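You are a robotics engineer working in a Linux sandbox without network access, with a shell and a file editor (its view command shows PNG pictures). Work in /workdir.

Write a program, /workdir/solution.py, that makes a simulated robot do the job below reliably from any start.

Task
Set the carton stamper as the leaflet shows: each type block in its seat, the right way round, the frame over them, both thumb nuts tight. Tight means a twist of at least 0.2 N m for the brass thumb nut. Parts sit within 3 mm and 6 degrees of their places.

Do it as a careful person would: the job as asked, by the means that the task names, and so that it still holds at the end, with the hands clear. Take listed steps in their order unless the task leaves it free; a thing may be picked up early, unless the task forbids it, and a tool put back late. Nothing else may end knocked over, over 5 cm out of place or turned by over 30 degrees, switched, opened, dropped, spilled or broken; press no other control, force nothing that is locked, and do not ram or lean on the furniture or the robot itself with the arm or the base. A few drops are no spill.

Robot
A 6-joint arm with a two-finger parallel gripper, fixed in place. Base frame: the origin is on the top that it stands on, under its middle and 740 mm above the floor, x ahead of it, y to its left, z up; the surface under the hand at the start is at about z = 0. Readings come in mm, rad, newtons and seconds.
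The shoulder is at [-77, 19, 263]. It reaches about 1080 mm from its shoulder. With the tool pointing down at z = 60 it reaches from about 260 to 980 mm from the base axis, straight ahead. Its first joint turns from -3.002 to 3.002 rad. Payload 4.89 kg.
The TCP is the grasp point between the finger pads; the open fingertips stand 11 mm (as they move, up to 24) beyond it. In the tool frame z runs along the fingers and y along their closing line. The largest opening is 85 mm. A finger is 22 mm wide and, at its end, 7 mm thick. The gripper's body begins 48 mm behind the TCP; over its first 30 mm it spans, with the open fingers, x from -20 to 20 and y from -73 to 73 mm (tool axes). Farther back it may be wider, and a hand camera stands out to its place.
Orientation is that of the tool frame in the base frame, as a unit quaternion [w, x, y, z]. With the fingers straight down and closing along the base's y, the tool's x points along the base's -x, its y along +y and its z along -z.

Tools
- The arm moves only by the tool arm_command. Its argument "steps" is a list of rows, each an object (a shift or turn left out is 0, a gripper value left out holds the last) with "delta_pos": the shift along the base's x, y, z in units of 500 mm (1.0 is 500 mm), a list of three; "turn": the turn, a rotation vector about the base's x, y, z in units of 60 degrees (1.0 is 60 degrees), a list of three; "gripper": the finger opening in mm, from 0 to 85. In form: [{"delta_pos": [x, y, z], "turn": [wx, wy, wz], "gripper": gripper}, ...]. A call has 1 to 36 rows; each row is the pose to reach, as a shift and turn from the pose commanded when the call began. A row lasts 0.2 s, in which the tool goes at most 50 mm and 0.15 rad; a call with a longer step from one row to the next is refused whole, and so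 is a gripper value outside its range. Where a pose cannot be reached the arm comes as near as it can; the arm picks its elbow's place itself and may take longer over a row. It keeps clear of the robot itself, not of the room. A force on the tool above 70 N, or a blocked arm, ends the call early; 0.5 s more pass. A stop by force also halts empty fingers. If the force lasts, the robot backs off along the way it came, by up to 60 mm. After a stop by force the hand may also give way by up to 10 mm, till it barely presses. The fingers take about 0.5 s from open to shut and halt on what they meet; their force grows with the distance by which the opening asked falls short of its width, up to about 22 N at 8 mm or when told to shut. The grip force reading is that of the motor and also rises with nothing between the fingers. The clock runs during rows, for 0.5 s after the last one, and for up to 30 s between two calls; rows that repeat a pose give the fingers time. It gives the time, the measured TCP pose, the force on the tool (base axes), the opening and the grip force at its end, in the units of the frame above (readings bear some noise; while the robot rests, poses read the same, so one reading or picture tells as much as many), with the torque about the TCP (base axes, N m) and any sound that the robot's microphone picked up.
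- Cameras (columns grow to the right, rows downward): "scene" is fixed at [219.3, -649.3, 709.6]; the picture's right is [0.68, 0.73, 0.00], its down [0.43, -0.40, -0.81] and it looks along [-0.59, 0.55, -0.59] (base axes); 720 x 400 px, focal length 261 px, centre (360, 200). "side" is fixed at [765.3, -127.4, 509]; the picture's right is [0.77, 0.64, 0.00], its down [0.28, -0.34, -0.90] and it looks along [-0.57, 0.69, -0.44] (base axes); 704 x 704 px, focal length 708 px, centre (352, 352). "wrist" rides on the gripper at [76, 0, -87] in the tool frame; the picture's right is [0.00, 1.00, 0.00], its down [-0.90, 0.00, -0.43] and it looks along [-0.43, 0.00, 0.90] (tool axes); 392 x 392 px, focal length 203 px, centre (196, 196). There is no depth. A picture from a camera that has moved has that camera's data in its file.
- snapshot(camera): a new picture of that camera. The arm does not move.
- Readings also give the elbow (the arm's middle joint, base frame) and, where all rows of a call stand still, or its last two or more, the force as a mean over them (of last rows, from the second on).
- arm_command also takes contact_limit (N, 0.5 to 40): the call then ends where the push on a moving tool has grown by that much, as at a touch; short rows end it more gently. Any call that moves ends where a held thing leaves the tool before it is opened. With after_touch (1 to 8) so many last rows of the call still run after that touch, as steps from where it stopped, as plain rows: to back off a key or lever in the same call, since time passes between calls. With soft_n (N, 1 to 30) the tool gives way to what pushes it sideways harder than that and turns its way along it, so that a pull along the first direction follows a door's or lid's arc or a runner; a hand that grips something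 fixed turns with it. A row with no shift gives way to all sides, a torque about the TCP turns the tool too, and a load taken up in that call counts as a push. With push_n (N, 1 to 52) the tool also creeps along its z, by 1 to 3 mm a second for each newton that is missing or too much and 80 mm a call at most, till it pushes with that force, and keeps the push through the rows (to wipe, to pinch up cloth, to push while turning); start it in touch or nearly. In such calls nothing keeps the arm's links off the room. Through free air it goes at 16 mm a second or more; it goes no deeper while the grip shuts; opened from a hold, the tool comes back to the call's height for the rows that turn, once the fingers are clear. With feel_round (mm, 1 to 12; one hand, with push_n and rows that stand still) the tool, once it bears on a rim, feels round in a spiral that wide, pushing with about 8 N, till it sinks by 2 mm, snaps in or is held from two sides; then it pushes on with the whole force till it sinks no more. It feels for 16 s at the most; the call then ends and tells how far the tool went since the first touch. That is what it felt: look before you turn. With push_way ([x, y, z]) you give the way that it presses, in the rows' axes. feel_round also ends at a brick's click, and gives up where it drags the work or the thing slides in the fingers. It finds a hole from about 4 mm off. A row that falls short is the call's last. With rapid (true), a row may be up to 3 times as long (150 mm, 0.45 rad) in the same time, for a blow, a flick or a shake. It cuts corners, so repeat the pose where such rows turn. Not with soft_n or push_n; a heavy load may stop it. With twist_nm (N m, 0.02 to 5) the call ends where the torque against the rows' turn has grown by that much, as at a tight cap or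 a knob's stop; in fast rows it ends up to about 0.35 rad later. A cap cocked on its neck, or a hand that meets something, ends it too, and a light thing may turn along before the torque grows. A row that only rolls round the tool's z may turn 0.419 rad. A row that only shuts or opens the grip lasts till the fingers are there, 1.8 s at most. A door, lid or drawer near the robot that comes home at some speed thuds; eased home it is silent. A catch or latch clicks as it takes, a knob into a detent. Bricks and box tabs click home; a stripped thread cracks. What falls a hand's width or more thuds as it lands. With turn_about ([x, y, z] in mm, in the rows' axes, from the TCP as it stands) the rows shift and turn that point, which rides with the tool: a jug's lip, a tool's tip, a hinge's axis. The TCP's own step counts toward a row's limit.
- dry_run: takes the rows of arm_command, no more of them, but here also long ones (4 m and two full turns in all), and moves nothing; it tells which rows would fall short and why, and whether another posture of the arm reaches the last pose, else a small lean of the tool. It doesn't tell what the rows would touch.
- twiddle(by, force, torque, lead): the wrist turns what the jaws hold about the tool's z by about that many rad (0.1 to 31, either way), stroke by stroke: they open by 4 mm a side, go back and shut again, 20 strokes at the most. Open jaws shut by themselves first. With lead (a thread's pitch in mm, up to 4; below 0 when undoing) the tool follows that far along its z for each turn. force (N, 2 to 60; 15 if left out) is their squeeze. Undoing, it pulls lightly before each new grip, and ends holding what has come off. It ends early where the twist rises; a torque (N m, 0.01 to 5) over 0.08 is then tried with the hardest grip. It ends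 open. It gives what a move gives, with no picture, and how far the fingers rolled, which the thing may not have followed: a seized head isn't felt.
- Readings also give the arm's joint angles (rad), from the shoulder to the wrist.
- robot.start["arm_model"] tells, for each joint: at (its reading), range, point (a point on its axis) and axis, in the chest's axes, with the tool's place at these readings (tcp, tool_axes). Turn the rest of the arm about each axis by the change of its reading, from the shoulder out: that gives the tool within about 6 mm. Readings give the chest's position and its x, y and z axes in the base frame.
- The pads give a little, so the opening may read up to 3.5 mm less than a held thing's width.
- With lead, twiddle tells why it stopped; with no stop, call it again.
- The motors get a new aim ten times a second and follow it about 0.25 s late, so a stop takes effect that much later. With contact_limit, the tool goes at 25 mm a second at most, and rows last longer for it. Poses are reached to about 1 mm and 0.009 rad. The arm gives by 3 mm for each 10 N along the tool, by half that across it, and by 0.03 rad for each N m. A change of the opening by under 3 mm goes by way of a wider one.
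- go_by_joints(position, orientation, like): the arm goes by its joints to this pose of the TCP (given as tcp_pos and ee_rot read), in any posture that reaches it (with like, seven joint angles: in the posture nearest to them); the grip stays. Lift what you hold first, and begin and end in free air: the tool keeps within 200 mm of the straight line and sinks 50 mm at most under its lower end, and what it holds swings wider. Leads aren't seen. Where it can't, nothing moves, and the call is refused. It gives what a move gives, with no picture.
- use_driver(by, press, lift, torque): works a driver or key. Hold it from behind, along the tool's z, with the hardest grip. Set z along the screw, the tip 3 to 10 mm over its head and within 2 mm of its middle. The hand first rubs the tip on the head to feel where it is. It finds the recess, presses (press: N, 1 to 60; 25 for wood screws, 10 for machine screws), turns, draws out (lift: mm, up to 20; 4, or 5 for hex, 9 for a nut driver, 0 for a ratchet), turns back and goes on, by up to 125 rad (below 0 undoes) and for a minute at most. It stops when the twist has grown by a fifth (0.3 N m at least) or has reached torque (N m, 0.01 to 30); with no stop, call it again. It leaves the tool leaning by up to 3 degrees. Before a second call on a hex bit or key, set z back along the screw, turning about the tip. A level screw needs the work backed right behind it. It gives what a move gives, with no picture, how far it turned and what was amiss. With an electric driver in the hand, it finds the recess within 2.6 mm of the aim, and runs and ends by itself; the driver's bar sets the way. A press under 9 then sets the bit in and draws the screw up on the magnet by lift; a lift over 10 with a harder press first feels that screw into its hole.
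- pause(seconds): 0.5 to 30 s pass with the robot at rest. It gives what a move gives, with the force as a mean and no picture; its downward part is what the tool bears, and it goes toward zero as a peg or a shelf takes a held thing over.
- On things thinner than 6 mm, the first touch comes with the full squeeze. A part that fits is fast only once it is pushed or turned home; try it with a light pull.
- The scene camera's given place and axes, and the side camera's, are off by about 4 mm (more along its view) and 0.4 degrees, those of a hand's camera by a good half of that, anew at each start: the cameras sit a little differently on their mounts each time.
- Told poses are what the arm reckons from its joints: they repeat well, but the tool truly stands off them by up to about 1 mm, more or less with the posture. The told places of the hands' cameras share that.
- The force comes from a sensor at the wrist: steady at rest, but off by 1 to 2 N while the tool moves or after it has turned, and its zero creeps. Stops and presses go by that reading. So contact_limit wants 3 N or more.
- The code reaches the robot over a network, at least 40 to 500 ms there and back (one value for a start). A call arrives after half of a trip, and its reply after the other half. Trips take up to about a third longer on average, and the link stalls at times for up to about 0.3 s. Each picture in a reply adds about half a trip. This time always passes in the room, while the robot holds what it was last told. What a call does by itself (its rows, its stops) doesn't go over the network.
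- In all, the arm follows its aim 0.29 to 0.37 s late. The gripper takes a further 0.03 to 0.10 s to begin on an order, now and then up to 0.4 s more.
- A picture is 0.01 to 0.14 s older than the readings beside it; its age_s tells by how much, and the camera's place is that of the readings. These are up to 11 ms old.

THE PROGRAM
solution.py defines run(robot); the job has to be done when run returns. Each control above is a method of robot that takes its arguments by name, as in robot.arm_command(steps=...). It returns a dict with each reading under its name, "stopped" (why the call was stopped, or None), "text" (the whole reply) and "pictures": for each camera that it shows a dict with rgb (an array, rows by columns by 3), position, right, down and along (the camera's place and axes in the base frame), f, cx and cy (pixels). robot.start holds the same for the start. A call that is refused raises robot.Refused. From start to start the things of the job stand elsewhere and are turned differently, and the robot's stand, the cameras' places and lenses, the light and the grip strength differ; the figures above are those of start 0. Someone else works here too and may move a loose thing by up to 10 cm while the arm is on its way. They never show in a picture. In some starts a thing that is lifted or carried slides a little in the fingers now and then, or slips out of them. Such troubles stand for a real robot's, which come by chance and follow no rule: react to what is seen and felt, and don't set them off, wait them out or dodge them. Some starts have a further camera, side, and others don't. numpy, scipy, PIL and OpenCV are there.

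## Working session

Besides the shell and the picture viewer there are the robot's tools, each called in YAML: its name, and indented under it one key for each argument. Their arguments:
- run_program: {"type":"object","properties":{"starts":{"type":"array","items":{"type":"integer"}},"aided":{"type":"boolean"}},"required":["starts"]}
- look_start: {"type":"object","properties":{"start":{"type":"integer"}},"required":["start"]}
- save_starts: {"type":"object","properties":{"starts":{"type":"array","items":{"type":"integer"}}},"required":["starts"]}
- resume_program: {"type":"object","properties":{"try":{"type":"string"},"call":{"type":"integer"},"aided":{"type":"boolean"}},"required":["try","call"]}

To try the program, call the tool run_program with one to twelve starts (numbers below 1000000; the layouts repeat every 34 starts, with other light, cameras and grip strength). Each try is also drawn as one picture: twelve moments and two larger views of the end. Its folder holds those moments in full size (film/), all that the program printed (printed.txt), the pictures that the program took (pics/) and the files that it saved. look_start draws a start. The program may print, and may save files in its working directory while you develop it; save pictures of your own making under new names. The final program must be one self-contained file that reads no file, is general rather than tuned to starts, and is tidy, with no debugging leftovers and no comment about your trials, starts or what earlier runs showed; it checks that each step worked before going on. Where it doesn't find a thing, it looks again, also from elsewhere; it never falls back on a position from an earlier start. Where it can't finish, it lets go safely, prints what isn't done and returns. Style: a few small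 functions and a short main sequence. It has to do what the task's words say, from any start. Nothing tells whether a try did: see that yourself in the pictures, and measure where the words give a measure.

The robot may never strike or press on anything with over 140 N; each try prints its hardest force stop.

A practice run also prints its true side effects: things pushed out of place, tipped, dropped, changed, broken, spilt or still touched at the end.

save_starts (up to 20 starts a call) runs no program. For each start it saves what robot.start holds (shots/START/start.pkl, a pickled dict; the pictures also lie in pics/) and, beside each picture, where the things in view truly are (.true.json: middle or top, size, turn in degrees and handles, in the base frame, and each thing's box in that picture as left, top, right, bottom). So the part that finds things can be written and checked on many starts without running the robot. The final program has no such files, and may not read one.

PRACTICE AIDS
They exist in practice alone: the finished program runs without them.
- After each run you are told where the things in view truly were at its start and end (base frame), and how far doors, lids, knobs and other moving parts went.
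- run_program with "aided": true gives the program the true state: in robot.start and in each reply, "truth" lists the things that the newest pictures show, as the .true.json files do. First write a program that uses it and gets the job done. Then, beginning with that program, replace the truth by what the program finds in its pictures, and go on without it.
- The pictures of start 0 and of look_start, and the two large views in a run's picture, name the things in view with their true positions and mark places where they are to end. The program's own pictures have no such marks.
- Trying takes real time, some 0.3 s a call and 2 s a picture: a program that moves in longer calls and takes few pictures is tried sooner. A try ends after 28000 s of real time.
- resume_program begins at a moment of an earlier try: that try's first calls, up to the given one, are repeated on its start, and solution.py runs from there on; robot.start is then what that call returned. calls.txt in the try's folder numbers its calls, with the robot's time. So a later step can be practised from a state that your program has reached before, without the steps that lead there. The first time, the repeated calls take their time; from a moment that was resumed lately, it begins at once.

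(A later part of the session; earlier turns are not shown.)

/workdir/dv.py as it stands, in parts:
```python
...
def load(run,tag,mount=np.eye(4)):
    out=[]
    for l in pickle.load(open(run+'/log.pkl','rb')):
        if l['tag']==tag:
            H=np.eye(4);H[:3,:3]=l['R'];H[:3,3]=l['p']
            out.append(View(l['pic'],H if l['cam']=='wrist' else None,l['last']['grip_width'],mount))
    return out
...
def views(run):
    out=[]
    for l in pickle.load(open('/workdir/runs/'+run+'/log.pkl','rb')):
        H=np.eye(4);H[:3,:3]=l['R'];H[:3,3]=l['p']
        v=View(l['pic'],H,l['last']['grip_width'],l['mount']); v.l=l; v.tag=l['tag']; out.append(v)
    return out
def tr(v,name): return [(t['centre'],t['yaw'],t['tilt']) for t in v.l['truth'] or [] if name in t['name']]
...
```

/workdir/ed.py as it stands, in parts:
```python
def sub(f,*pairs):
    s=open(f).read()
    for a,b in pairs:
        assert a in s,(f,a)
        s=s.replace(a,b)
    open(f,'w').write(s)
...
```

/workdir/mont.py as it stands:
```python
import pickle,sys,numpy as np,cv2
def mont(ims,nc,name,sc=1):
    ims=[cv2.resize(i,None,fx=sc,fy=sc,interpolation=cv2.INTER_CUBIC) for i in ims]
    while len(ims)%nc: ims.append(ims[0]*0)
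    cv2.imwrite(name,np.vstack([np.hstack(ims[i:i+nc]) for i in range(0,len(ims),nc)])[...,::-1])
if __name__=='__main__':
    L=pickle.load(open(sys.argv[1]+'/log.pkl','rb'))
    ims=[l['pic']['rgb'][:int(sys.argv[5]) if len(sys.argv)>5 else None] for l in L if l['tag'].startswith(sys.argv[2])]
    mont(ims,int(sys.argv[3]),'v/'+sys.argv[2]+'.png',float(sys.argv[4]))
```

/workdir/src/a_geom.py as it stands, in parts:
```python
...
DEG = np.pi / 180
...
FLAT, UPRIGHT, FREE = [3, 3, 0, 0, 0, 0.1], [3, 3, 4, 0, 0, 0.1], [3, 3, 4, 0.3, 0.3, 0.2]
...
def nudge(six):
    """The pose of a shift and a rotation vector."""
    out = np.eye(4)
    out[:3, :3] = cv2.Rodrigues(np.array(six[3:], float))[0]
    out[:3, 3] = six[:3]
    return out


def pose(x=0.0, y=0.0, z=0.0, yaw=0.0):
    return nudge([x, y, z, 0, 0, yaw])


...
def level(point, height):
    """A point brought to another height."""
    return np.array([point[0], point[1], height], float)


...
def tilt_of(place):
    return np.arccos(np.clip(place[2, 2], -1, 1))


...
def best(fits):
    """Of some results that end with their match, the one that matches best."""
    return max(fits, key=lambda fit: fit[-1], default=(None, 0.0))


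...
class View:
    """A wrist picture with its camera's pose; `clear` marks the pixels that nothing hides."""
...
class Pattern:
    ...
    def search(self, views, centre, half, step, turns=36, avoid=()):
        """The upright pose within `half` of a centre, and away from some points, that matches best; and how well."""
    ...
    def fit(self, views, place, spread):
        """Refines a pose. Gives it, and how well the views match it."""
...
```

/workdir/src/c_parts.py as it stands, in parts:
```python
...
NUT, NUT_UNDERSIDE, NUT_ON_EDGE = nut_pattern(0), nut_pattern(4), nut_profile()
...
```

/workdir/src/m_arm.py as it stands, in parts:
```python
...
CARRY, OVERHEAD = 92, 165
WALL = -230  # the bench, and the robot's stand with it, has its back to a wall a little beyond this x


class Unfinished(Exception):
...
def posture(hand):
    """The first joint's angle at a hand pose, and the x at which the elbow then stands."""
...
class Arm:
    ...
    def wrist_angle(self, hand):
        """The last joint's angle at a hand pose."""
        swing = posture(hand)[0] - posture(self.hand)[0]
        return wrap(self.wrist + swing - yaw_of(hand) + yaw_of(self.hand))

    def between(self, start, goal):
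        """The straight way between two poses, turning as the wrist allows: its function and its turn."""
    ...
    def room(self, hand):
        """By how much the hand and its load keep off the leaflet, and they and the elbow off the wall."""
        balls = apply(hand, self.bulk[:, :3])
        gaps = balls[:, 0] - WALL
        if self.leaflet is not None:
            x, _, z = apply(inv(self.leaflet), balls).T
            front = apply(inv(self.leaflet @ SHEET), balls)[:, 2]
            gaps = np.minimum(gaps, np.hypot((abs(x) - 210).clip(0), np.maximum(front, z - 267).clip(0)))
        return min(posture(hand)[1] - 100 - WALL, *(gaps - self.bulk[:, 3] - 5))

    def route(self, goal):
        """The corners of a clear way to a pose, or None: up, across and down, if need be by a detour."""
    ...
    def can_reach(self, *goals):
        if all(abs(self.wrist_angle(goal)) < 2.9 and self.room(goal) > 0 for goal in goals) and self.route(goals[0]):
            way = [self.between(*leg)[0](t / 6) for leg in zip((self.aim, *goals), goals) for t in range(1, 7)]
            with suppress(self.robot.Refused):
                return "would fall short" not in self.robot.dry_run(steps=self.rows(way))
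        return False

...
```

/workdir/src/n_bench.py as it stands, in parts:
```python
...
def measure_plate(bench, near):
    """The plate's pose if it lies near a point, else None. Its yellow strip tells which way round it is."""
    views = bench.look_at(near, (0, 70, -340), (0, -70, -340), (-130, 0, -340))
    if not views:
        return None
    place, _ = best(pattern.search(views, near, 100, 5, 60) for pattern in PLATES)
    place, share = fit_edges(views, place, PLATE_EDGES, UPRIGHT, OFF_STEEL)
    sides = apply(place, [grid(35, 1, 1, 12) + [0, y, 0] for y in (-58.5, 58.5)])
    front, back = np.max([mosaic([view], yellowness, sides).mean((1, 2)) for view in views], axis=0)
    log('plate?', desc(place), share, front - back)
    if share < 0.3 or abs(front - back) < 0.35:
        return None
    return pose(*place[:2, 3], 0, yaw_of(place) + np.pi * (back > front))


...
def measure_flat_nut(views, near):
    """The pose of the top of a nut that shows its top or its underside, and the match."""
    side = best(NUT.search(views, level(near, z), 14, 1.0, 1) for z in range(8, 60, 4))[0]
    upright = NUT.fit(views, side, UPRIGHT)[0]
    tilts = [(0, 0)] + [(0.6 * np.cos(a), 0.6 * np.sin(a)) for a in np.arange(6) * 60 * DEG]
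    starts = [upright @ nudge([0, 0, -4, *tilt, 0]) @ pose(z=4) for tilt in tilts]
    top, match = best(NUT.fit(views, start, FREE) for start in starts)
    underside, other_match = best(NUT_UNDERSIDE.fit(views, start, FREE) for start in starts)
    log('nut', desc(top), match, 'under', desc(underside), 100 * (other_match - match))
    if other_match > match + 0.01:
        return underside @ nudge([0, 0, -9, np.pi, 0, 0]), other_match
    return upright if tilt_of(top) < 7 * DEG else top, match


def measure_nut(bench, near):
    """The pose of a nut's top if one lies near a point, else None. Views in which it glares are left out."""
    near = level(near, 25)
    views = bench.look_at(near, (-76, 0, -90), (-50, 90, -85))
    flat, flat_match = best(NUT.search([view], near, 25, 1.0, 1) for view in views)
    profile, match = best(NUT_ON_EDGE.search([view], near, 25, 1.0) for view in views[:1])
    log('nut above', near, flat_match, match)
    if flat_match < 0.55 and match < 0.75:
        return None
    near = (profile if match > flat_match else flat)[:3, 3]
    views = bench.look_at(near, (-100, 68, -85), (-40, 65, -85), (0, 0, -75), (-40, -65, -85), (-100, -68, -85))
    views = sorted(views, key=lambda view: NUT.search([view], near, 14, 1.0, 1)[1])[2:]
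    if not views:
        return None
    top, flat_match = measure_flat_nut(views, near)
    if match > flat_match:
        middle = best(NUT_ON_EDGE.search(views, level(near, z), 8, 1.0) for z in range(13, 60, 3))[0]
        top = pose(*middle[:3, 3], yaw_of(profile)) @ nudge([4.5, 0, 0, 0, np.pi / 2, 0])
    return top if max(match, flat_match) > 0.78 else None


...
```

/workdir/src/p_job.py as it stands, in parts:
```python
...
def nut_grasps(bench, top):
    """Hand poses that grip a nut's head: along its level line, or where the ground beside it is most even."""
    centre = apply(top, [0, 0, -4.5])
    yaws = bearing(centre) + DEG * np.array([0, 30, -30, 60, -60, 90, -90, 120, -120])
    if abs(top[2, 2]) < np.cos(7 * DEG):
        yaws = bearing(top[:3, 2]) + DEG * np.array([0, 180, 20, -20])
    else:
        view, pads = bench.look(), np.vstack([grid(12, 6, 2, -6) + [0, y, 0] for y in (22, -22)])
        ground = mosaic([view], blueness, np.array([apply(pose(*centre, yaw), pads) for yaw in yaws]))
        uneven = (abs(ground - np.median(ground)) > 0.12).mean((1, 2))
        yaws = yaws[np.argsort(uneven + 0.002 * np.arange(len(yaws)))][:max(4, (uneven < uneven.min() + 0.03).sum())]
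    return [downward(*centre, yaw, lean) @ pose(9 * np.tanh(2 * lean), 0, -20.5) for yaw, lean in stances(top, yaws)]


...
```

```bash
cd /workdir && cat src/a_geom.py src/b_edges.py src/c_parts.py
```

```text
"""Sets the carton stamper: nine type blocks in their seats, the frame over them, two thumb nuts tight.

Lengths are in mm and poses are 4 x 4 matrices in the base frame. Only the wrist camera is used.
"""
from contextlib import suppress
from itertools import chain, islice, product

import cv2
import numpy as np
from numpy.lib.stride_tricks import sliding_window_view
from numpy.linalg import inv, norm
from scipy import ndimage
from scipy.spatial.transform import Rotation

DEG = np.pi / 180

# How far a fit may shift and turn a pose: within its plane, also in height, and in all ways.
FLAT, UPRIGHT, FREE = [3, 3, 0, 0, 0, 0.1], [3, 3, 4, 0, 0, 0.1], [3, 3, 4, 0.3, 0.3, 0.2]


# ---------------------------------------------------------------- geometry

def nudge(six):
    """The pose of a shift and a rotation vector."""
    out = np.eye(4)
    out[:3, :3] = cv2.Rodrigues(np.array(six[3:], float))[0]
    out[:3, 3] = six[:3]
    return out


def pose(x=0.0, y=0.0, z=0.0, yaw=0.0):
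    return nudge([x, y, z, 0, 0, yaw])


def raised(place, by):
    return pose(z=by) @ place


def level(point, height):
    """A point brought to another height."""
    return np.array([point[0], point[1], height], float)


def apply(place, points):
    return np.asarray(points, float) @ place[:3, :3].T + place[:3, 3]


def yaw_of(place):
    """The turn of a pose's y axis, which for the hand is the closing line."""
    return np.arctan2(-place[0, 1], place[1, 1])


def tilt_of(place):
    return np.arccos(np.clip(place[2, 2], -1, 1))


def bearing(point):
    return np.arctan2(point[1], point[0])


def rotation_vector(place):
    return Rotation.from_matrix(place[:3, :3]).as_rotvec()


def apart(one, other):
    """The distance and the angle between two poses."""
    return norm(one[:3, 3] - other[:3, 3]), norm(rotation_vector(inv(one) @ other))


def sits(place, seats, distance, degrees):
    """Whether a pose is close to one of some seats."""
    return any(np.less(apart(place, seat), (distance, degrees * DEG)).all() for seat in seats)


def wrap(angle):
    return (angle + np.pi) % (2 * np.pi) - np.pi


def grid(half_x, half_y, step, z=0.0):
    """Level points round the origin; columns run along x and rows along y."""
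    x, y = np.meshgrid(*(step * np.arange(-round(h / step), round(h / step) + 1.0) for h in (half_x, half_y)))
    return np.dstack([x, y, np.full_like(x, z)])


def cube(half, step):
    return np.array(list(product(range(-half, half + 1, step), repeat=3)))


def solve(residuals, spread, start=None, scale=0.5, rounds=4):
    """Robust least squares for small parameters, each expected within its spread (0: fixed)."""
    spread = np.asarray(spread, float)
    free = np.diag(spread)[spread > 0]
    x = np.zeros(len(free)) if start is None else start[spread > 0] / spread[spread > 0]
    for _ in range(rounds):
        error = residuals(x @ free)
        slope = np.array([residuals(x @ free + row / 20) - residuals(x @ free - row / 20) for row in free]) * 10
        weighted = slope / (scale ** 2 + error ** 2)
        x -= np.linalg.solve(weighted @ slope.T + np.eye(len(x)), weighted @ error + x)
    return x @ free


def best(fits):
    """Of some results that end with their match, the one that matches best."""
    return max(fits, key=lambda fit: fit[-1], default=(None, 0.0))


# ---------------------------------------------------------------- pictures

def redness(rgb):
    return rgb @ np.float32([1, -2, 1]) / 100


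def bright_red(rgb):
    """Red type from afar, where it blurs with its pale face; the dark wood counts for little."""
    red, green, blue = cv2.split(rgb)
    excess = red + blue - green * np.percentile((red + blue) / (green + 1), 30)
    return np.minimum(excess, 2 * (red - green)).clip(0) * red / np.percentile(red, 80) ** 2


def yellowness(rgb):
    return np.log((rgb[..., :2].min(-1) + 30) / (rgb[..., 2] + 30))


def blueness(rgb):
    return np.log((rgb[..., 2] + 30) / (rgb[..., 0] + 30))


def brass(rgb):
    excess = rgb[..., 1] - rgb[..., 2]
    return np.tanh((excess - np.percentile(excess, 85)).clip(0) / 70)


def paleness(rgb):
    least = rgb.min(-1)
    return (least / np.percentile(least, 60)).clip(0.9)


def edginess(rgb):
    return np.tanh(ndimage.gaussian_gradient_magnitude(np.log(rgb[..., 2] + 20), 1) / 0.03)


def printed_paper(rgb):
    pale = ndimage.gaussian_filter(rgb.min(-1) / (rgb.max(-1) + 30), 0.7).clip(0.58)
    paper = ndimage.grey_closing(pale, 13)
    return 3 * (paper + ndimage.grey_closing(paper - pale, 41))


def sample(image, pixels, how=cv2.INTER_LINEAR):
    flat = np.clip(pixels, -9, 9999).reshape(-1, pixels.shape[-2], 2).astype(np.float32)
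    return cv2.remap(image, flat, None, how).reshape(pixels.shape[:-1] + image.shape[2:])


class View:
    """A wrist picture with its camera's pose; `clear` marks the pixels that nothing hides."""

    def __init__(self, picture, hand, opening, mount):
        self.rgb = picture["rgb"].astype(np.float32)
        self.told = pose(*picture["position"])
        axes = np.column_stack([picture[k] for k in ("right", "down", "along")])
        self.told[:3, :3] = Rotation.from_matrix(axes).as_matrix()
        self.camera, self.hand = self.told @ mount, hand
        self.focal, self.centre = picture["f"], np.array([picture["cx"], picture["cy"]]) - 0.5
        self.clear = np.zeros(self.rgb.shape[:2], np.float32)
        self.clear[2:int(self.centre[1] + self.focal / 3), 2:-2] = 1
        reach = np.interp(opening, [28, 44, 60, 85], [25, 23, 20, 12])
        for side in (-1, 1):
            finger = [(x, side * (opening / 2 + y), z) for x in (-13, 13) for y in (-1, 17) for z in (-30, reach)]
            outline = cv2.convexHull(self.project(apply(hand, finger)).round().astype(np.int32))
            cv2.fillConvexPoly(self.clear, outline, 0)

    def project(self, points):
        local = apply(inv(self.camera), points)
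        return self.centre + self.focal * local[..., :2] / np.maximum(local[..., 2:], 1)

    def shows(self, points):
        return sample(self.clear, self.project(points)) > 0.99

    def hide(self, place, half_x, half_y):
        """Leaves out the pixels that show a rectangle."""
        camera = inv(place) @ self.camera
        pixels = np.dstack(np.indices(self.clear.shape)[::-1])
        rays = np.insert((pixels - self.centre) / self.focal, 2, 1, axis=-1) @ camera[:3, :3].T
        depth = -camera[2, 3] / (rays[..., 2] + 1e-9)
        hits = abs(camera[:3, 3] + rays * depth[..., None])
        self.clear[(depth > 0) & (hits[..., 0] < half_x) & (hits[..., 1] < half_y)] = 0


def mosaic(views, cue, points):
    """A cue at points in the room, as a mean over the views that show them; near views count most."""
    total, count = 1e-4 * np.median(cue(views[0].rgb)), 1e-4
    for view in views:
        pixels = view.project(points)
        weight = sample(view.clear, pixels) * (400 / norm(points - view.camera[:3, 3], axis=-1)) ** 6
        total, count = total + weight * sample(cue(view.rgb), pixels), count + weight
    return total / count


def peaks(points, strength, size, least):
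    found = (strength == ndimage.maximum_filter(strength, size)) & (strength > least)
    return list(points[found][np.argsort(-strength[found])])


def spots(views, cue, centre, half, least):
    """Places round a centre, and at its height, where a cue stands out; the strongest first."""
    points = centre + grid(half, half, 2)
    shown = ndimage.gaussian_filter(mosaic(views, cue, points), 2.5)
    return peaks(points, ndimage.white_tophat(shown, 20), 19, least)


class Pattern:
    """What a thing looks like: points on and round it, and how strongly a cue shows at each."""

    def __init__(self, cue, points, values, noise):
        self.cue, self.noise = cue, noise
        self.points, self.values = points.reshape(-1, 3), values.ravel().astype(np.float32)

    def correlation(self, shown, seen=slice(None)):
        wanted = self.values[seen] - self.values[seen].mean()
        wanted /= len(wanted) * wanted.std() + 1e-6
        return np.tensordot(wanted, shown, 1) / np.sqrt(shown.var(0) + self.noise ** 2)

    def search(self, views, centre, half, step, turns=36, avoid=()):
        """The upright pose within `half` of a centre, and away from some points, that matches best; and how well."""
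        heights, layer = np.unique(self.points[:, 2], return_inverse=True)
        places = centre + grid(half, half, step)
        rim = int(norm(self.points[:, :2], axis=1).max() / step) + 1
        wide = (len(places) // 2 + rim) * step
        maps = np.float32(mosaic(views, self.cue, centre + [grid(wide, wide, step, z) for z in heights]))
        windows = sliding_window_view(maps, places.shape[:2], axis=(1, 2))
        yaws = np.arange(turns) * 2 * np.pi / turns
        cells = [rim + (apply(pose(yaw=yaw), self.points) / step).round().astype(int) for yaw in yaws]
        scores = np.array([self.correlation(windows[layer, cell[:, 1], cell[:, 0]]) for cell in cells])
        for point in avoid:
            scores[:, norm(places - point, axis=-1) < 70] = 0
        turn, row, column = np.unravel_index(scores.argmax(), scores.shape)
        return pose(*places[row, column], yaws[turn]), scores.max()

    def fit(self, views, place, spread):
        """Refines a pose. Gives it, and how well the views match it."""
        seen = [(v, self.cue(v.rgb), v.shows(apply(place, self.points))) for v in views]
        seen = [entry for entry in seen if entry[2].mean() > 0.4]
        if not seen:
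            return place, 0.0

        def shown(change):
            points = apply(place @ nudge(change), self.points)
            return [(sample(image, view.project(points[mask])), mask) for view, image, mask in seen]

        def scaled(values):
            return (values - values.mean()) / (values.std() + 1e-6)
        change = solve(lambda c: np.concatenate([scaled(s) - scaled(self.values[m]) for s, m in shown(c)]),
                       spread, scale=2, rounds=8)
        return place @ nudge(change), np.mean([self.correlation(*entry) for entry in shown(change)])


# ---------------------------------------------------------------- edges

def rectangle(half_x, half_y, top, wall, y0=0.0, sense=1):
    """Points along the top edges of a box (sense 1) or a window (-1): place, outward normal, wall height."""
    rows = []
    for s in (-1, 1):
        rows += [(x, y0 + s * half_y, top, 0, s * sense, 0, wall) for x in np.arange(3 - half_x, half_x - 2, 4)]
        rows += [(s * half_x, y0 + y, top, s * sense, 0, 0, wall) for y in np.arange(3 - half_y, half_y - 2, 2)]
    return np.array(rows, float)


def circle(radius, top, wall, x0=0.0, sense=1, count=16):
    return np.array([(x0 + radius * np.cos(a), radius * np.sin(a), top, sense * np.cos(a), sense * np.sin(a), 0, wall)
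                     for a in np.arange(count) * 2 * np.pi / count])


def match_edges(view, place, model, reach, cue):
    """For the model's points: where, across its edge, the picture has its steepest step."""
    points, outward = model[:, :3].copy(), model[:, 3:6]
    facing = (((inv(place) @ view.camera)[:3, 3] - points) * outward).sum(1) > 0
    points[facing, 2] -= model[facing, 6]
    pixels = view.project(apply(place, points))
    along = view.project(apply(place, points + np.cross([0, 0, 1], outward))) - pixels
    along /= norm(along, axis=1, keepdims=True) + 1e-9
    across = along[:, ::-1] * [-1, 1]
    offsets = np.arange(-reach - 1, reach + 1.1, 0.25)
    line = pixels[:, None] + offsets[:, None] * across[:, None]
    profile = np.mean([sample(view.rgb, line + k * along[:, None], cv2.INTER_CUBIC) for k in (-1, 0, 1)], axis=0)
    slope = 4 * ndimage.gaussian_filter1d(profile, 2.5, axis=1, order=1, mode="nearest")
    step = norm(slope, axis=2) / 1.7 if cue is None else slope @ cue
    best = (step * np.exp(-(offsets / (reach + 1)) ** 2))[:, 1:-1].argmax(1) + 1
    a, b, c = (step[np.arange(len(best)), best + k] for k in (-1, 0, 1))
    offset = offsets[best] + np.clip(0.125 * (c - a) / np.maximum(2 * b - a - c, 1e-3), -1, 1)
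    seen = sample(view.clear, line).min(1) > 0.99
    return points[seen], (pixels + offset[:, None] * across)[seen], across[seen], b[seen] > 5, outward[seen]


def edge_errors(views, matches, place):
    """How many pixels each point of a model lies off its edge; many where none was found."""
    return np.concatenate([np.where(found, ((view.project(apply(place, points)) - pixels) * across).sum(1), 99)
                           for view, (points, pixels, across, found, _) in zip(views, matches)])


def edge_share(views, matches, place):
    """The share of the visible edges that fit: of the long sides or of the ends, whichever is less."""
    sides = np.vstack([match[-1] for match in matches])[:, :2] ** 2
    return min((abs(edge_errors(views, matches, place)) < 1) @ sides / (sides.sum(0) + 3))


def fit_edges(views, place, model, spread, cue=None, reaches=(8, 4, 2)):
    """Refines a pose by a model's edges. Gives the pose and the share of them that fit."""
    change = np.zeros(6)
    for reach in reaches:
        matches = [match_edges(view, place @ nudge(change), model, reach, cue) for view in views]
        change = solve(lambda c: edge_errors(views, matches, place @ nudge(c)), spread, change, reach / 4)
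    return place @ nudge(change), edge_share(views, matches, place @ nudge(change))


def edge_maps(view):
    """How clearly an edge runs through each pixel, for eight directions."""
    shade = np.log(view.rgb.mean(-1) + 20)
    slope = ndimage.gaussian_filter(shade, 0.8, (0, 1)) + 1j * ndimage.gaussian_filter(shade, 0.8, (1, 0))
    slopes = slope * np.exp(-1j * np.pi / 8 * np.arange(8))[:, None, None]
    maps = np.float32(np.tanh((abs(slopes.imag) - 1.5 * abs(slopes.real)).clip(0) / 0.015)) * view.clear
    return ndimage.gaussian_filter(maps, (0, 1, 1)) - 0.5 * ndimage.gaussian_filter(maps, (0, 4, 4))


class Solid:
    """Boxes stacked along z, each by its middle's height and its half sizes; found by their outline."""

    def __init__(self, heights, halves):
        self.centres, self.halves = np.outer(heights, [0, 0, 1]), np.array(halves)
        unit = [np.roll([(a, b, t), (a, b, t + 0.1)], axis, 1)
                for a, b, t, axis in product((-1, 1), (-1, 1), (-0.75, -0.25, 0.25, 0.75), range(3))]
        self.pieces = np.vstack([centre + half * unit for centre, half in zip(self.centres, self.halves)])

    def visible(self, sight):
        """The pieces of the edges that the solid itself does not hide from a direction."""
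        rays = self.pieces[:, :1] + np.outer([1, 4, 9, 16], sight / norm(sight))
        outside = (abs(rays[:, :, None] - self.centres) > self.halves - 0.01).any(-1)
        return self.pieces[outside.all((1, 2))]

    def search(self, views, centre, half, step, turns):
        """For each turn, the pose round a centre that matches best and how well; the best first."""
        places = centre + cube(half, step)
        scores = np.zeros((len(turns), len(places)), np.float32)
        for view in views:
            shifts = (view.project(places) - view.project(centre)).round().astype(int)
            rim = abs(shifts).max()
            maps = np.pad(edge_maps(view), [(0,), (rim,), (rim,)])
            windows = sliding_window_view(maps, (2 * rim + 1, 2 * rim + 1), axis=(1, 2))
            for score, turn in zip(scores, turns):
                ends = view.project(centre + self.visible((view.camera[:3, 3] - centre) @ turn) @ turn.T)
                along = np.complex64((ends[:, 1] - ends[:, 0]) @ [1, 1j])
                way = np.round(np.angle(along) * 8 / np.pi).astype(int) % 8
                x, y = ends[:, 0].round().astype(int).clip(0, np.subtract(view.clear.shape[::-1], 1)).T
                shown = np.tensordot(abs(along) / abs(along).sum(), windows[way, y, x], 1)
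                score += shown[shifts[:, 1] + rim, shifts[:, 0] + rim] / len(views)
        poses = np.tile(np.eye(4), (len(turns), 1, 1))
        poses[:, :3, :3], poses[:, :3, 3] = turns, places[scores.argmax(1)]
        return sorted(zip(poses, scores.max(1)), key=lambda fit: -fit[1])

    def find(self, views, centre, allowed):
        """The allowed pose of any tilt near a centre that matches best, and by how much it beats the average turn."""
        views = [view for view in views if view.shows(centre[None]).all()]
        if len(views) < 2:
            return None, 0.0
        angles = product(range(0, 360, 15), (8, 30, 50, 70, 90, 105, 125, 148, 172), range(0, 180, 18))
        fits = self.search(views, centre, 22, 2, Rotation.from_euler("ZYZ", list(angles), True).as_matrix())
        rough = [place for place, _ in fits[:500] if allowed(place)][:6]
        fine = Rotation.from_rotvec(cube(8, 4) * DEG).as_matrix()
        place, match = best(self.search(views, place[:3, 3], 3, 1, fine @ place[:3, :3])[0] for place in rough)
        return place, match - fits[len(fits) // 2][1]


# ---------------------------------------------------------------- the parts

# The leaflet's seats in its order, in the plate's frame (yellow strip towards -y, type upright towards +y).
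SEATS = {"L": (58, 26), "O": (29, 26), "T": (0, 26), "arrows": (-43.5, 26),
         "4": (58, -26), "2": (29, -26), "7": (0, -26), "3": (-29, -26), "5": (-58, -26)}
STUDS = {"first thumb nut": 89, "second thumb nut": -89}
TWIST = 0.26  # N m that a nut must bear: the 0.2 asked for, and a margin for the sensor's noise
SNUG = 0.15  # N m at which a nut may have met the frame

# Heights over the table of the parts' tops on the plate.
SEATED_FACE, SEATED_FRAME, STARTED_NUT, SEATED_NUT = 43, 25.5, 44, 38.3

# Outlines of the mirrored type, in quarters of a millimetre.
OUTLINES = {
    "L": "26,42 10,42 10,-26 -26,-26 -26,-42 26,-42",
    "O": "0,42 14,39 26,30 33,16 36,0 33,-16 26,-30 14,-39 0,-42 -14,-39 -26,-30 -33,-16 -36,0 -33,16 -26,30 -14,39"
         "/0,26 11,23 19,13 22,0 19,-13 11,-23 0,-26 -11,-23 -19,-13 -22,0 -19,13 -11,23",
    "T": "-35,42 -35,26 -8,26 -8,-42 8,-42 8,26 35,26 35,42",
    "arrows": "44,44 12,4 32,4 32,-36 56,-36 56,4 76,4/-44,44 -12,4 -32,4 -32,-36 -56,-36 -56,4 -76,4",
    "4": "-12,42 -20,42 -20,-2 -28,-2 -28,-16 -20,-16 -20,-42 -4,-42 -4,-16 28,-16 28,-8/-4,11 6,-2 -4,-2",
    "2": "26,34 16,41 6,42 -4,40 -12,35 -18,26 -21,16 -18,2 -3,-26 -26,-26 -26,-42 30,-42 3,-5 -4,9 -3,19 4,25 "
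         "14,25 26,13",
    "7": "-27,42 9,-43 23,-37 -3,26 27,26 27,42",
    "3": "21,37 12,41 0,42 -12,37 -19,28 -21,16 -15,1 -21,-8 -22,-20 -15,-35 -4,-41 8,-42 22,-36 22,-18 12,-25 2,-26 "
         "-5,-20 -4,-11 9,-6 9,9 -3,14 -4,20 2,25 12,26 21,21",
    "5": "-20,42 -20,26 3,26 3,12 -11,8 -20,-1 -24,-11 -23,-24 -18,-33 -8,-40 4,-42 16,-40 24,-35 24,-18 12,-26 0,-25 "
         "-7,-20 -8,-11 0,-4 19,-4 19,42",
    "1": "-8,42 -8,-42 8,-42 8,42",
}


def block_seats(name):
    """The poses on the plate in which a block's face is the right way round."""
    return [pose(*SEATS[name], SEATED_FACE, turn) for turn in ((0, np.pi) if name == "O" else (0,))]


def block_size(name):
    """A block's size over its flange, which is 2 mm wider and 9 mm longer than its body."""
    return np.array([54.5 if name == "arrows" else 26, 36, 31])


def block_solid(name):
    half = block_size(name)[0] / 2
    return Solid([-10.5, 4], [(half, 18, 5), (half - 1, 13.5, 9.5)])


def type_pattern(outline):
    """The face of a type block; its origin is the middle of the face."""
    rings = [np.int32([point.split(",") for point in ring.split()]) for ring in outline.split("/")]
    drawn = cv2.fillPoly(np.zeros((241, 481), np.float32), [2 * ring + (240, 120) for ring in rings], 1)
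    points = grid(24 if rings[0].max() > 50 else 10.4, 12, 0.8)
    return Pattern(redness, points, sample(ndimage.gaussian_filter(drawn, 5), 8 * points[..., :2] + (240, 120)), 0.08)


def set_type_pattern():
    """The faces of all blocks in their seats; its origin is the plate's."""
    points = np.vstack([apply(block_seats(name)[0], TYPE[name].points) for name in SEATS])
    return Pattern(redness, points, np.concatenate([TYPE[name].values for name in SEATS]), 0.08)


def box_pattern(cue, half_x, half_y, step, place, hollow=np.inf):
    """A rectangle that shows a cue more strongly than a band round it."""
    points = grid(half_x + 2 * step, half_y + 2 * step, step)
    depth = ([half_x, half_y] - abs(points[..., :2])).min(-1)
    return Pattern(cue, apply(place, points[depth < hollow]), np.clip(depth[depth < hollow] / step, -0.5, 0.5), 0.1)


def frame_pattern():
    """The clamping frame with its two windows; its origin is the middle of its top."""
    points = grid(110, 60, 5)
    x, y = abs(points[..., 0]), abs(points[..., 1])
    return Pattern(blueness, points, (x < 103) & (y < 52) & ((x > 72.5) | (abs(y - 26) > 14.75)), 0.1)


def frame_outline():
    """The frame as sharp edges beside smooth steel, which shows it even where it lies on the plate."""
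    smooth = np.vstack([grid(76, 0, 4)[0], *(grid(8, 40, 8).reshape(-1, 3) + [x, 0, 0] for x in (88, -88))])
    points = np.vstack([smooth, FRAME_EDGES[:, :3]])
    return Pattern(edginess, points, np.arange(len(points)) >= len(smooth), 0.1)


def nut_pattern(boss):
    """A side of a thumb nut's head, with the hole's mouth standing out by the boss."""
    points = grid(17, 17, 0.8)
    points = points[norm(points, axis=-1) < 17]
    radius = norm(points, axis=-1)
    points[radius < 7, 2] = boss
    return Pattern(brass, points, np.clip(np.minimum(13 - radius, radius - 3), -0.75, 0.75), 0.03)


def nut_profile():
    """A thumb nut on its edge, cut at its middle; its top faces +x."""
    points = grid(13, 17, 0.8)
    x, y = points[..., 0], abs(points[..., 1])
    depth = np.maximum(np.minimum(4.5 - abs(x), 13 - y), np.minimum(6.5 - abs(x + 2), 7 - y))
    return Pattern(brass, points, np.clip(depth, -0.75, 0.75), 0.03)


TYPE = {name: type_pattern(outline) for name, outline in OUTLINES.items()}
SHEET = nudge([0, -27, 133, 62.5 * DEG, 0, 0])
LEAFLET = box_pattern(printed_paper, 210, 150, 20, SHEET, hollow=65)
PLATES = [box_pattern(blueness, 105, 62, 10, pose(z=12), hollow) for hollow in (np.inf, 16)]  # bare, and filled
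PLATE_EDGES = rectangle(105, 62, 12, 12)
OFF_STEEL = np.array([1, 0, -0.6])
NUT, NUT_UNDERSIDE, NUT_ON_EDGE = nut_pattern(0), nut_pattern(4), nut_profile()
FRAME_EDGES = np.vstack([[row for row in rectangle(103, 50, 0, 0) if abs(row[0]) > 34],
                         *(rectangle(72.5, 14.75, 0, 0, y, -1) for y in (26, -26)),
                         *(circle(3.5, 0, 0, x, -1) for x in STUDS.values())])
FRAME, FRAME_OUTLINE, SET_TYPE = frame_pattern(), frame_outline(), set_type_pattern()
```

```bash
cd /workdir && cat debug.py dv.py ed.py rep.sh mk.sh mkres.py; cat t26.py; ls runs | tail -15
```

```text
import pickle, sys, traceback
np.set_printoptions(suppress=True,linewidth=200,precision=2)
LOG=[];TXT=[];NOW=[0,0]
def desc(T):
    e=Rotation.from_matrix(T[:3,:3]).as_euler('ZYX',degrees=True)
    return f'{T[:3,3].round(1)} y{e[0]:.1f} p{e[1]:.1f} r{e[2]:.1f}'
def log(*a):
    TXT.append(f'{NOW[0]:.0f}s v{len(LOG)} '+' '.join(f'{x:.2f}' if isinstance(x,(float,np.floating)) else str(x) for x in a))
def dbg(*a):
    log('!!',*a)
_note=Arm.note
def note(self,reply):
    self.last=reply; NOW[0]=reply['time_s']
    t=reply.get('text','')
    if reply.get('stopped') and not any(k in reply['stopped'] for k in ('as was asked','amount asked','it sank')): log('STOP',reply['stopped'])
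    for k in reply:
        if 'sound' in k or 'heard' in k or 'felt' in k or 'feel' in k: log(k,reply[k])
    if 'out of reach' in t: dbg('out of reach',t[:500].replace('\n',' '))
    return _note(self,reply)
Arm.note=note
class Spy:
    def __init__(s,r): s.r=r
    def __getattr__(s,k): return getattr(s.r,k)
    def snapshot(s,**k):
        rep=s.r.snapshot(**k); f=sys._getframe(1); b=f.f_locals['self']; names=[]
        while f: names.append(f.f_code.co_name); f=f.f_back
        tag=[n for n in names if not n.startswith(('look','<'))][0]
        LOG.append(dict(tag=tag,cam='wrist',pic=rep['pictures']['wrist'],p=b.arm.hand[:3,3].copy(),R=b.arm.hand[:3,:3].copy(),truth=rep.get('truth'),mount=b.mount,plate=b.plate,leaflet=b.arm.leaflet,t=NOW[0],last=dict(grip_width=b.arm.opening)))
        return rep
_run=run
def run(robot):
    try: _run(Spy(robot))
    except Exception: print(traceback.format_exc()[-600:])
    finally:
        pickle.dump(LOG,open('log.pkl','wb')); open('log.txt','w').write('\n'.join(TXT)+'\n')
import glob,pickle
for f in sorted(glob.glob('/workdir/src/*.py')): exec(open(f).read())
from mont import mont
def load(run,tag,mount=np.eye(4)):
    out=[]
    for l in pickle.load(open(run+'/log.pkl','rb')):
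        if l['tag']==tag:
            H=np.eye(4);H[:3,:3]=l['R'];H[:3,3]=l['p']
            out.append(View(l['pic'],H if l['cam']=='wrist' else None,l['last']['grip_width'],mount))
    return out
def draw(v,T,M,sc=2):
    im=cv2.resize(v.rgb.clip(0,255).astype(np.uint8),None,fx=sc,fy=sc,interpolation=cv2.INTER_CUBIC)
    for p in v.project(apply(T,M[:,:3])): cv2.circle(im,tuple(int(x) for x in (p+.5)*sc),sc//4,(255,0,0),-1)
    return im
def desc(T):
    e=Rotation.from_matrix(T[:3,:3]).as_euler('ZYX',degrees=True)
    return f'{T[:3,3].round(2)} yaw {e[0]:.2f} pitch {e[1]:.2f} roll {e[2]:.2f}'
np.set_printoptions(suppress=True,linewidth=200)
def views(run):
    out=[]
    for l in pickle.load(open('/workdir/runs/'+run+'/log.pkl','rb')):
        H=np.eye(4);H[:3,:3]=l['R'];H[:3,3]=l['p']
        v=View(l['pic'],H,l['last']['grip_width'],l['mount']); v.l=l; v.tag=l['tag']; out.append(v)
    return out
def tr(v,name): return [(t['centre'],t['yaw'],t['tilt']) for t in v.l['truth'] or [] if name in t['name']]
def show(run,idx,nc=4,sc=1,rows=290):
    V=views(run); mont([V[i].rgb[:rows].astype(np.uint8) for i in idx],nc,'/workdir/v/a.png',sc)
def sub(f,*pairs):
    s=open(f).read()
    for a,b in pairs:
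        assert a in s,(f,a)
        s=s.replace(a,b)
    open(f,'w').write(s)
def cut(f,a,b,new):
    s=open(f).read(); i=s.index(a); j=s.index(b,i+1) if b else len(s)
    open(f,'w').write(s[:i]+new+s[j:])
A,B,C,M,N,P=['/workdir/src/'+x+'.py' for x in 'a_geom b_edges c_parts m_arm n_bench p_job'.split()]
for d in /workdir/runs/$1_start*; do echo "== ${d##*start} feel $(grep -c 'feel from' $d/log.txt) strokes $(grep -c stroke $d/log.txt) tries $(grep -c -- ' -- ' $d/log.txt) borne $(grep borne $d/log.txt | awk '{printf "%s ",$4}') left $(grep 'frame left' $d/log.txt | awk '{printf "%s ",$5}')"; grep -E '!!|STOP' $d/log.txt | grep -v 'left the tool' | tr -s ' ' | cut -c1-${2:-90}; done
cd /workdir; cat src/*.py debug.py $1 > solution.py; python3 -m py_compile solution.py
import sys,pickle
run,done=sys.argv[1],int(sys.argv[2])
l=pickle.load(open(f'/workdir/runs/{run}/log.pkl','rb'))[int(sys.argv[3]) if len(sys.argv)>3 else -1]
open('/workdir/res.py','w').write(f'''
def get_bearings(b):
    b.plate,b.mount,b.arm.leaflet=np.array({l['plate'].tolist()}),np.array({l['mount'].tolist()}),np.array({l['leaflet'].tolist()})
    b.done=set(list(STEPS)[:{done}])
''')
from dv import *
import os
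out=[]
for r in sorted(os.listdir('runs')):
    if r[:3]>='014' and r[:3]!='022' and os.path.exists(f'runs/{r}/log.pkl'):
        for i,v in enumerate(views(r)):
            if v.tag in('measure_nut','measure_frame','track_plate','get_bearings'):
                for c,yaw,tilt in tr(v,'thumb nut'):
                    top=pose(c[0],c[1],c[2]+6.5); d=v.camera[:3,3]-top[:3,3]
                    if tilt<2 and v.shows(apply(top,NUT.points)).mean()>.95 and norm(d[:2])<.75*d[2]:
                        p,m=NUT.fit([v],top,FLAT); s=mosaic([v],brass,apply(p,grid(8,8,1))).mean()
                        out.append((round(float(s),2),round(float(m),2),r,i,(np.arctan(d[:2]/d[2])/DEG).round().tolist()))
out.sort(); print(len(out))
for o in out[:26]: print(o)
print(np.percentile([o[0] for o in out],[10,25,50,75,100]))
033_start16
033_start17
033_start5
033_start9
034_start12
034_start15
034_start18
034_start20
034_start23
034_start9
035_start23
036_start23
037_start23
037_start4
037_start8
```

```bash
cd /workdir && cp -r src old/src_037 && python3 - <<'E'
from ed import *
sub(M,('''        return min(posture(hand)[1] - 100 - WALL, *(gaps - self.bulk[:, 3] - 5))''','''        return min(posture(hand)[1] - ELBOW_LIMIT, *(gaps - self.bulk[:, 3] - 5))'''),
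('''a wall a little beyond this x
''','''a wall a little beyond this x
ELBOW_LIMIT = -103  # with the elbow at a lower x, the upper arm nears that wall or the robot's own post
'''),
('''        """By how much the hand and its load keep off the leaflet, and they and the elbow off the wall."""''','''        """By how much the hand and its load keep off the leaflet and the wall, and the elbow off its limit."""'''),
('''        if all(abs(self.wrist_angle(goal)) < 2.9 and self.room(goal) > 0 for goal in goals) and self.route(goals[0]):
            way = [self.between(*leg)[0](t / 6) for leg in zip((self.aim, *goals), goals) for t in range(1, 7)]
''','''        allowed = all(abs(self.wrist_angle(goal)) < 2.9 and self.room(goal) > 0 for goal in goals)
        if allowed and (corners := self.route(goals[0])):
            stops = [self.aim, *corners, *goals[1:]]
            way = [self.between(*leg)[0](t / 4) for leg in zip(stops, stops[1:]) for t in range(1, 5)]
'''))
E
grep -E "nut (above|\[)|nut done|set aside" runs/034_start12/log.txt | cut -c1-170 | head -40
```

```text
677s v99 nut above [239.15 309.    25.  ] 0.97 0.57
689s v104 nut [240.5 309.2  22.1] y0.2 p0.8 r6.2 0.97 under [240.5 309.2  21.4] y0.6 p1.7 r9.0 -0.89
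721s v108 nut above [259.07 368.32  25.  ] 0.82 0.59
733s v113 nut [259.  368.3  44.1] y0.0 p1.9 r8.8 0.97 under [259.  368.4  43.4] y1.1 p2.7 r10.6 0.02
784s v118 !! set aside [394.  417.   30.7] y136.2 p8.8 r-180.0 8.95
798s v120 nut above [395.76 415.3   25.  ] 0.95 0.57
810s v125 nut [397.2 413.   13.1] y1.1 p3.7 r10.7 0.96 under [397.1 413.2  12.4] y3.1 p3.3 r10.2 -0.20
867s v131 !! set aside [128.8 464.5  30.1] y164.0 p11.2 r179.8 11.27
880s v133 nut above [131.81 463.69  25.  ] 0.94 0.59
892s v138 nut [134.3 463.2  13.7] y5.8 p-9.3 r-0.5 0.95 under [134.4 463.2  13.2] y1.7 p-10.0 r0.4 -0.67
940s v144 !! set aside [399.8 388.6  29.8] y-45.4 p9.4 r-179.8 9.28
954s v146 nut above [398.  390.5  25. ] 0.96 0.58
966s v151 nut [395.9 391.4  13.5] y1.0 p0.8 r11.0 0.96 under [395.9 391.5  12.9] y3.4 p0.4 r11.3 -0.41
1020s v156 !! set aside [128.  463.2  30.9] y163.9 p11.1 r179.9 11.02
1034s v158 nut above [130.97 462.36  25.  ] 0.96 0.58
1045s v163 nut [133.2 461.3  13. ] y-4.2 p-0.3 r11.2 0.95 under [133.2 461.5  12.3] y3.6 p-2.4 r10.6 -0.38
1107s v169 !! set aside [393.8 394.1  28.6] y134.7 p11.3 r-179.8 11.23
1120s v171 nut above [395.97 391.85  25.  ] 0.95 0.58
1132s v176 nut [397.4 389.7  13.5] y-1.7 p1.8 r1.9 0.95 under [397.4 389.7  12.8] y-1.3 p2.0 r2.3 -1.09
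1168s v180 nut above [257.22 367.82  25.  ] 0.83 0.57
1180s v185 nut [257.1 367.4  44.4] y2.9 p-2.0 r1.6 0.97 under [257.2 367.4  43.8] y1.5 p-3.5 r2.5 -1.89
1449s v190 nut above [256.22 367.31  25.  ] 0.92 0.57
1461s v195 nut [256.7 366.7  38.8] y-1.0 p0.0 r7.3 0.98 under [256.8 366.7  38. ] y-7.3 p1.9 r10.1 -0.49
1461s v195 nut done True [0.6 0.6 0.5] y97.6 p0.0 r7.3
1469s v197 nut above [256.6  366.78  25.  ] 0.90 0.58
1481s v202 nut [256.8 367.   38.4] y-3.4 p-0.6 r0.5 0.97 under [256.8 367.   37.8] y-0.9 p-0.7 r0.6 -1.99
1520s v207 nut above [256.3  367.46  25.  ] 0.91 0.58
1531s v212 nut [256.8 367.1  38.2] y3.5 p-2.3 r1.2 0.97 under [256.8 367.1  37.5] y1.7 p-3.8 r2.3 -1.87
1531s v212 nut done True [ 0.3  0.6 -0. ] y100.4 p0.0 r0.0
1571s v220 nut above [381.47 203.48  25.  ] 0.96 0.57
1583s v225 nut [382.9 200.1  13.4] y-5.1 p1.9 r1.9 0.95 under [382.8 200.1  12.7] y-10.8 p1.9 r1.4 -1.05
1619s v229 nut above [282.22 543.42  25.  ] 0.85 0.56
1631s v234 nut [282.2 543.5  43.9] y1.4 p0.4 r3.5 0.96 under [282.3 543.5  43.2] y-1.7 p1.3 r5.4 -0.64
1917s v239 nut above [281.48 543.87  25.  ] 0.92 0.56
1929s v244 nut [281.7 543.7  37.7] y2.3 p0.3 r3.7 0.97 under [281.7 543.7  37. ] y0.0 p1.3 r5.4 -0.74
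1929s v244 nut done True [ 0.1  0.2 -0.5] y98.9 p0.0 r0.0
```

```bash
cd /workdir && cat > t27.py <<'E'
from dv import *
import os
def log(*a): pass
D=[]
for r in sorted(os.listdir('runs')):
    if r[:3]>='028' and os.path.exists(f'runs/{r}/log.pkl'):
        V=views(r)
        for line in open(f'runs/{r}/log.txt'):
            w=line.split()
            if len(w)>3 and w[2]=='nut' and w[3].startswith('['):
                i=int(w[1][1:]); ring=V[i-5:i]
                if all(v.tag=='measure_nut' for v in V[i-7:i]) and i>=7:
                    p=np.array(line[line.index('[')+1:line.index(']')].split(),float)
                    t=[x for v in ring for x in tr(v,'thumb nut') if norm(np.array(x[0][:2])-p[:2])<15]
                    if t: D.append((r,i,ring,p,t[0]))
print(len(D))
out=[]
for r,i,ring,p,t in D:
    near=level(p,25)
    ms=[NUT.search([v],near,14,1.0,1)[1] for v in ring]
    print(r,i,np.round(t[0]),t[2],np.round(ms,2))
    for v in ring: v.l=None
pickle.dump([(r,i,[v.__dict__ for v in ring],p,t) for r,i,ring,p,t in D],open('nutring.pkl','wb'))
E
python3 t27.py
```

```text
52
032_start4 113 [400. 308.   7.] 0 [0.   0.96 0.96 0.95 0.96]
033_start12 112 [383. 200.   7.] 0 [0.31 0.96 0.85 0.94 0.95]
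033_start12 122 [240. 309.  15.] 0 [0.97 0.97 0.59 0.97 0.96]
033_start16 107 [378. 370.   7.] 0 [0.89 0.96 0.97 0.95 0.95]
033_start17 115 [386. 291.   7.] 0 [0.94 0.95 0.96 0.94 0.95]
033_start9 129 [400. 332.   7.] 0 [0.   0.96 0.6  0.94 0.94]
034_start12 104 [240. 309.  15.] 0 [0.91 0.41 0.97 0.97 0.96]
034_start12 113 [259. 369.  38.] 0 [0.64 0.68 0.75 0.75 0.74]
034_start12 125 [397. 413.   7.] 0 [0.42 0.88 0.96 0.95 0.95]
034_start12 138 [135. 463.   7.] 0 [0.94 0.95 0.95 0.95 0.95]
034_start12 151 [396. 392.   7.] 0 [0.91 0.68 0.95 0.95 0.95]
034_start12 163 [133. 461.   7.] 0 [0.89 0.96 0.95 0.95 0.95]
034_start12 176 [397. 390.   7.] 0 [0.95 0.32 0.96 0.96 0.95]
034_start12 185 [257. 367.  38.] 0 [0.75 0.41 0.76 0.75 0.73]
034_start12 195 [257. 367.  32.] 0 [0.85 0.47 0.86 0.85 0.85]
034_start12 202 [257. 367.  32.] 0 [0.85 0.47 0.86 0.84 0.84]
034_start12 212 [257. 367.  32.] 0 [0.85 0.34 0.85 0.85 0.83]
034_start12 225 [383. 200.   7.] 0 [0.95 0.33 0.95 0.96 0.95]
034_start12 234 [282. 543.  38.] 0 [0.61 0.77 0.72 0.77 0.73]
034_start12 244 [282. 544.  32.] 0 [0.56 0.86 0.82 0.86 0.83]
034_start15 96 [397. 314.   7.] 0 [0.96 0.95 0.95 0.95 0.95]
034_start15 105 [217. 540.  38.] 0 [0.75 0.8  0.76 0.82 0.77]
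034_start15 115 [217. 540.  32.] 0 [0.85 0.88 0.84 0.88 0.86]
034_start15 127 [269. 145.  15.] 0 [0.97 0.95 0.95 0.97 0.96]
034_start15 140 [ 86. 456.   7.] 0 [0.97 0.95 0.95 0.95 0.94]
034_start15 151 [370. 457.   7.] 0 [0.96 0.95 0.95 0.95 0.94]
034_start15 160 [225. 362.  38.] 0 [0.74 0.79 0.78 0.79 0.75]
034_start15 170 [225. 362.  32.] 0 [0.83 0.88 0.87 0.87 0.83]
034_start18 104 [335. 217.   7.] 0 [0.95 0.63 0.95 0.96 0.94]
034_start18 116 [376. 546.   7.] 0 [0.96 0.91 0.94 0.95 0.96]
034_start18 125 [200. 497.  38.] 0 [0.73 0.74 0.75 0.76 0.72]
034_start18 135 [199. 496.  32.] 0 [0.85 0.83 0.85 0.85 0.81]
034_start20 102 [308. 262.   7.] 0 [0.95 0.94 0.96 0.95 0.95]
034_start20 111 [343. 410.  38.] 0 [0.71 0.71 0.73 0.73 0.7 ]
034_start20 121 [343. 410.  32.] 0 [0.81 0.84 0.85 0.84 0.8 ]
034_start20 133 [288. 180.  15.] 0 [0.98 0.96 0.98 0.97 0.93]
034_start20 142 [191. 502.  38.] 0 [0.7  0.72 0.73 0.72 0.72]
034_start20 152 [190. 502.  32.] 0 [0.81 0.85 0.84 0.82 0.82]
034_start23 100 [360. 176.   7.] 0 [0.96 0.67 0.95 0.95 0.94]
034_start23 109 [320. 408.  38.] 0 [0.68 0.68 0.74 0.74 0.71]
034_start23 121 [369. 530.   7.] 0 [0.82 0.95 0.96 0.94 0.95]
034_start23 130 [319. 407.  38.] 0 [0.62 0.74 0.75 0.74 0.71]
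034_start23 142 [369. 553.   7.] 0 [0.95 0.92 0.95 0.95 0.94]
034_start23 151 [318. 406.  38.] 0 [0.74 0.59 0.72 0.74 0.72]
034_start23 161 [318. 405.  32.] 0 [0.84 0.53 0.83 0.86 0.83]
034_start9 103 [400. 332.   7.] 0 [0.71 0.65 0.95 0.95 0.94]
034_start9 115 [395. 390.   7.] 0 [0.95 0.37 0.94 0.95 0.95]
034_start9 124 [133. 448.  38.] 0 [0.74 0.75 0.75 0.82 0.76]
034_start9 134 [132. 448.  32.] 0 [0.83 0.83 0.85 0.89 0.84]
034_start9 145 [396. 174.   7.] 0 [0.95 0.36 0.91 0.95 0.95]
034_start9 154 [308. 416.  38.] 0 [0.68 0.62 0.78 0.8  0.74]
034_start9 164 [308. 417.  32.] 0 [0.72 0.64 0.86 0.88 0.83]
```

```bash
cd /workdir && cat > t28.py <<'E'
from dv import *
D=pickle.load(open('nutring.pkl','rb'))
def mk(d):
    v=View.__new__(View); v.__dict__=d; return v
def meas(views,near):
    side = best(NUT.search(views, level(near, z), 14, 1.0, 1) for z in range(8, 60, 4))[0]
    upright,um = NUT.fit(views, side, UPRIGHT)
    tilts = [(0, 0)] + [(0.6 * np.cos(a), 0.6 * np.sin(a)) for a in np.arange(6) * 60 * DEG]
    starts = [upright @ nudge([0, 0, -4, *tilt, 0]) @ pose(z=4) for tilt in tilts]
    top, match = best(NUT.fit(views, start, FREE) for start in starts)
    underside, other_match = best(NUT_UNDERSIDE.fit(views, start, FREE) for start in starts[:1])
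    return len(views),tilt_of(top)/DEG,1000*(match-um),1000*(other_match-match),upright[2,3]
R={}
for r,i,ring,p,t in D:
    ring=[mk(d) for d in ring]; near=level(p,25)
    ms=np.array([NUT.search([v],near,14,1.0,1)[1] for v in ring])
    for m in (0.05,0.08,0.15):
        keep=[v for v,x in zip(ring,ms) if x>=min(ms.max()-m,np.sort(ms)[-3])]
        x=meas(keep,near); R.setdefault(m,[]).append((*x[:4],x[4]-t[0][2]))
for m,x in R.items():
    x=np.array(x); print(m); 
    for k,n in enumerate(['n','tilt','gain','under','z']): print(' ',n,np.percentile(x[:,k],[0,10,50,75,90,95,100]).round(1))
E
python3 t28.py
```

```text
0.05
  n [3. 3. 4. 5. 5. 5. 5.]
  tilt [ 0.4  1.3  3.3  5.8  6.8  9.2 10.9]
  gain [ 0.   0.3  1.8  4.5  6.4 10.9 12.3]
  under [-18.9 -17.4  -9.7  -6.4  -2.   -0.9   0.2]
  z [5.9 6.2 6.5 6.6 6.8 7.  7.2]
0.08
  n [3.  3.1 4.  5.  5.  5.  5. ]
  tilt [ 0.4  1.2  2.7  4.1  6.4  6.9 10.9]
  gain [ 0.   0.3  1.5  2.9  6.   7.1 12. ]
  under [-18.9 -17.4 -10.8  -7.9  -2.7  -1.7   0.2]
  z [5.6 6.1 6.5 6.6 6.8 6.9 7.2]
0.15
  n [3. 4. 5. 5. 5. 5. 5.]
  tilt [ 0.4  1.1  2.7  3.5  5.5  6.  10.9]
  gain [ 0.   0.2  1.4  2.2  3.5  6.1 10.3]
  under [-18.9 -17.4 -11.2  -8.6  -5.7  -2.3  -0.9]
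  z [5.7 6.1 6.4 6.6 6.8 6.9 7.2]
```

```bash
cd /workdir && python3 - <<'E'
from ed import *
sub(N,('''    views = sorted(views, key=lambda view: NUT.search([view], near, 14, 1.0, 1)[1])[2:]
    if not views:
        return None
''','''    if not views:
        return None
    matches = [NUT.search([view], near, 14, 1.0, 1)[1] for view in views]
    views = list(compress(views, np.array(matches) >= min(max(matches) - 0.15, np.median(matches))))
'''),("tilt_of(top) < 7 * DEG","tilt_of(top) < LEVEL_NUT"))
sub(P,("np.cos(7 * DEG)","np.cos(LEVEL_NUT)"))
sub(A,("import chain, islice","import chain, compress, islice"))
sub(C,('''may have met the frame
''','''may have met the frame
LEVEL_NUT = 13 * DEG  # a nut that seems to tilt by less counts as lying flat
'''))
E
sh mk.sh
```

```text
(no output)
```

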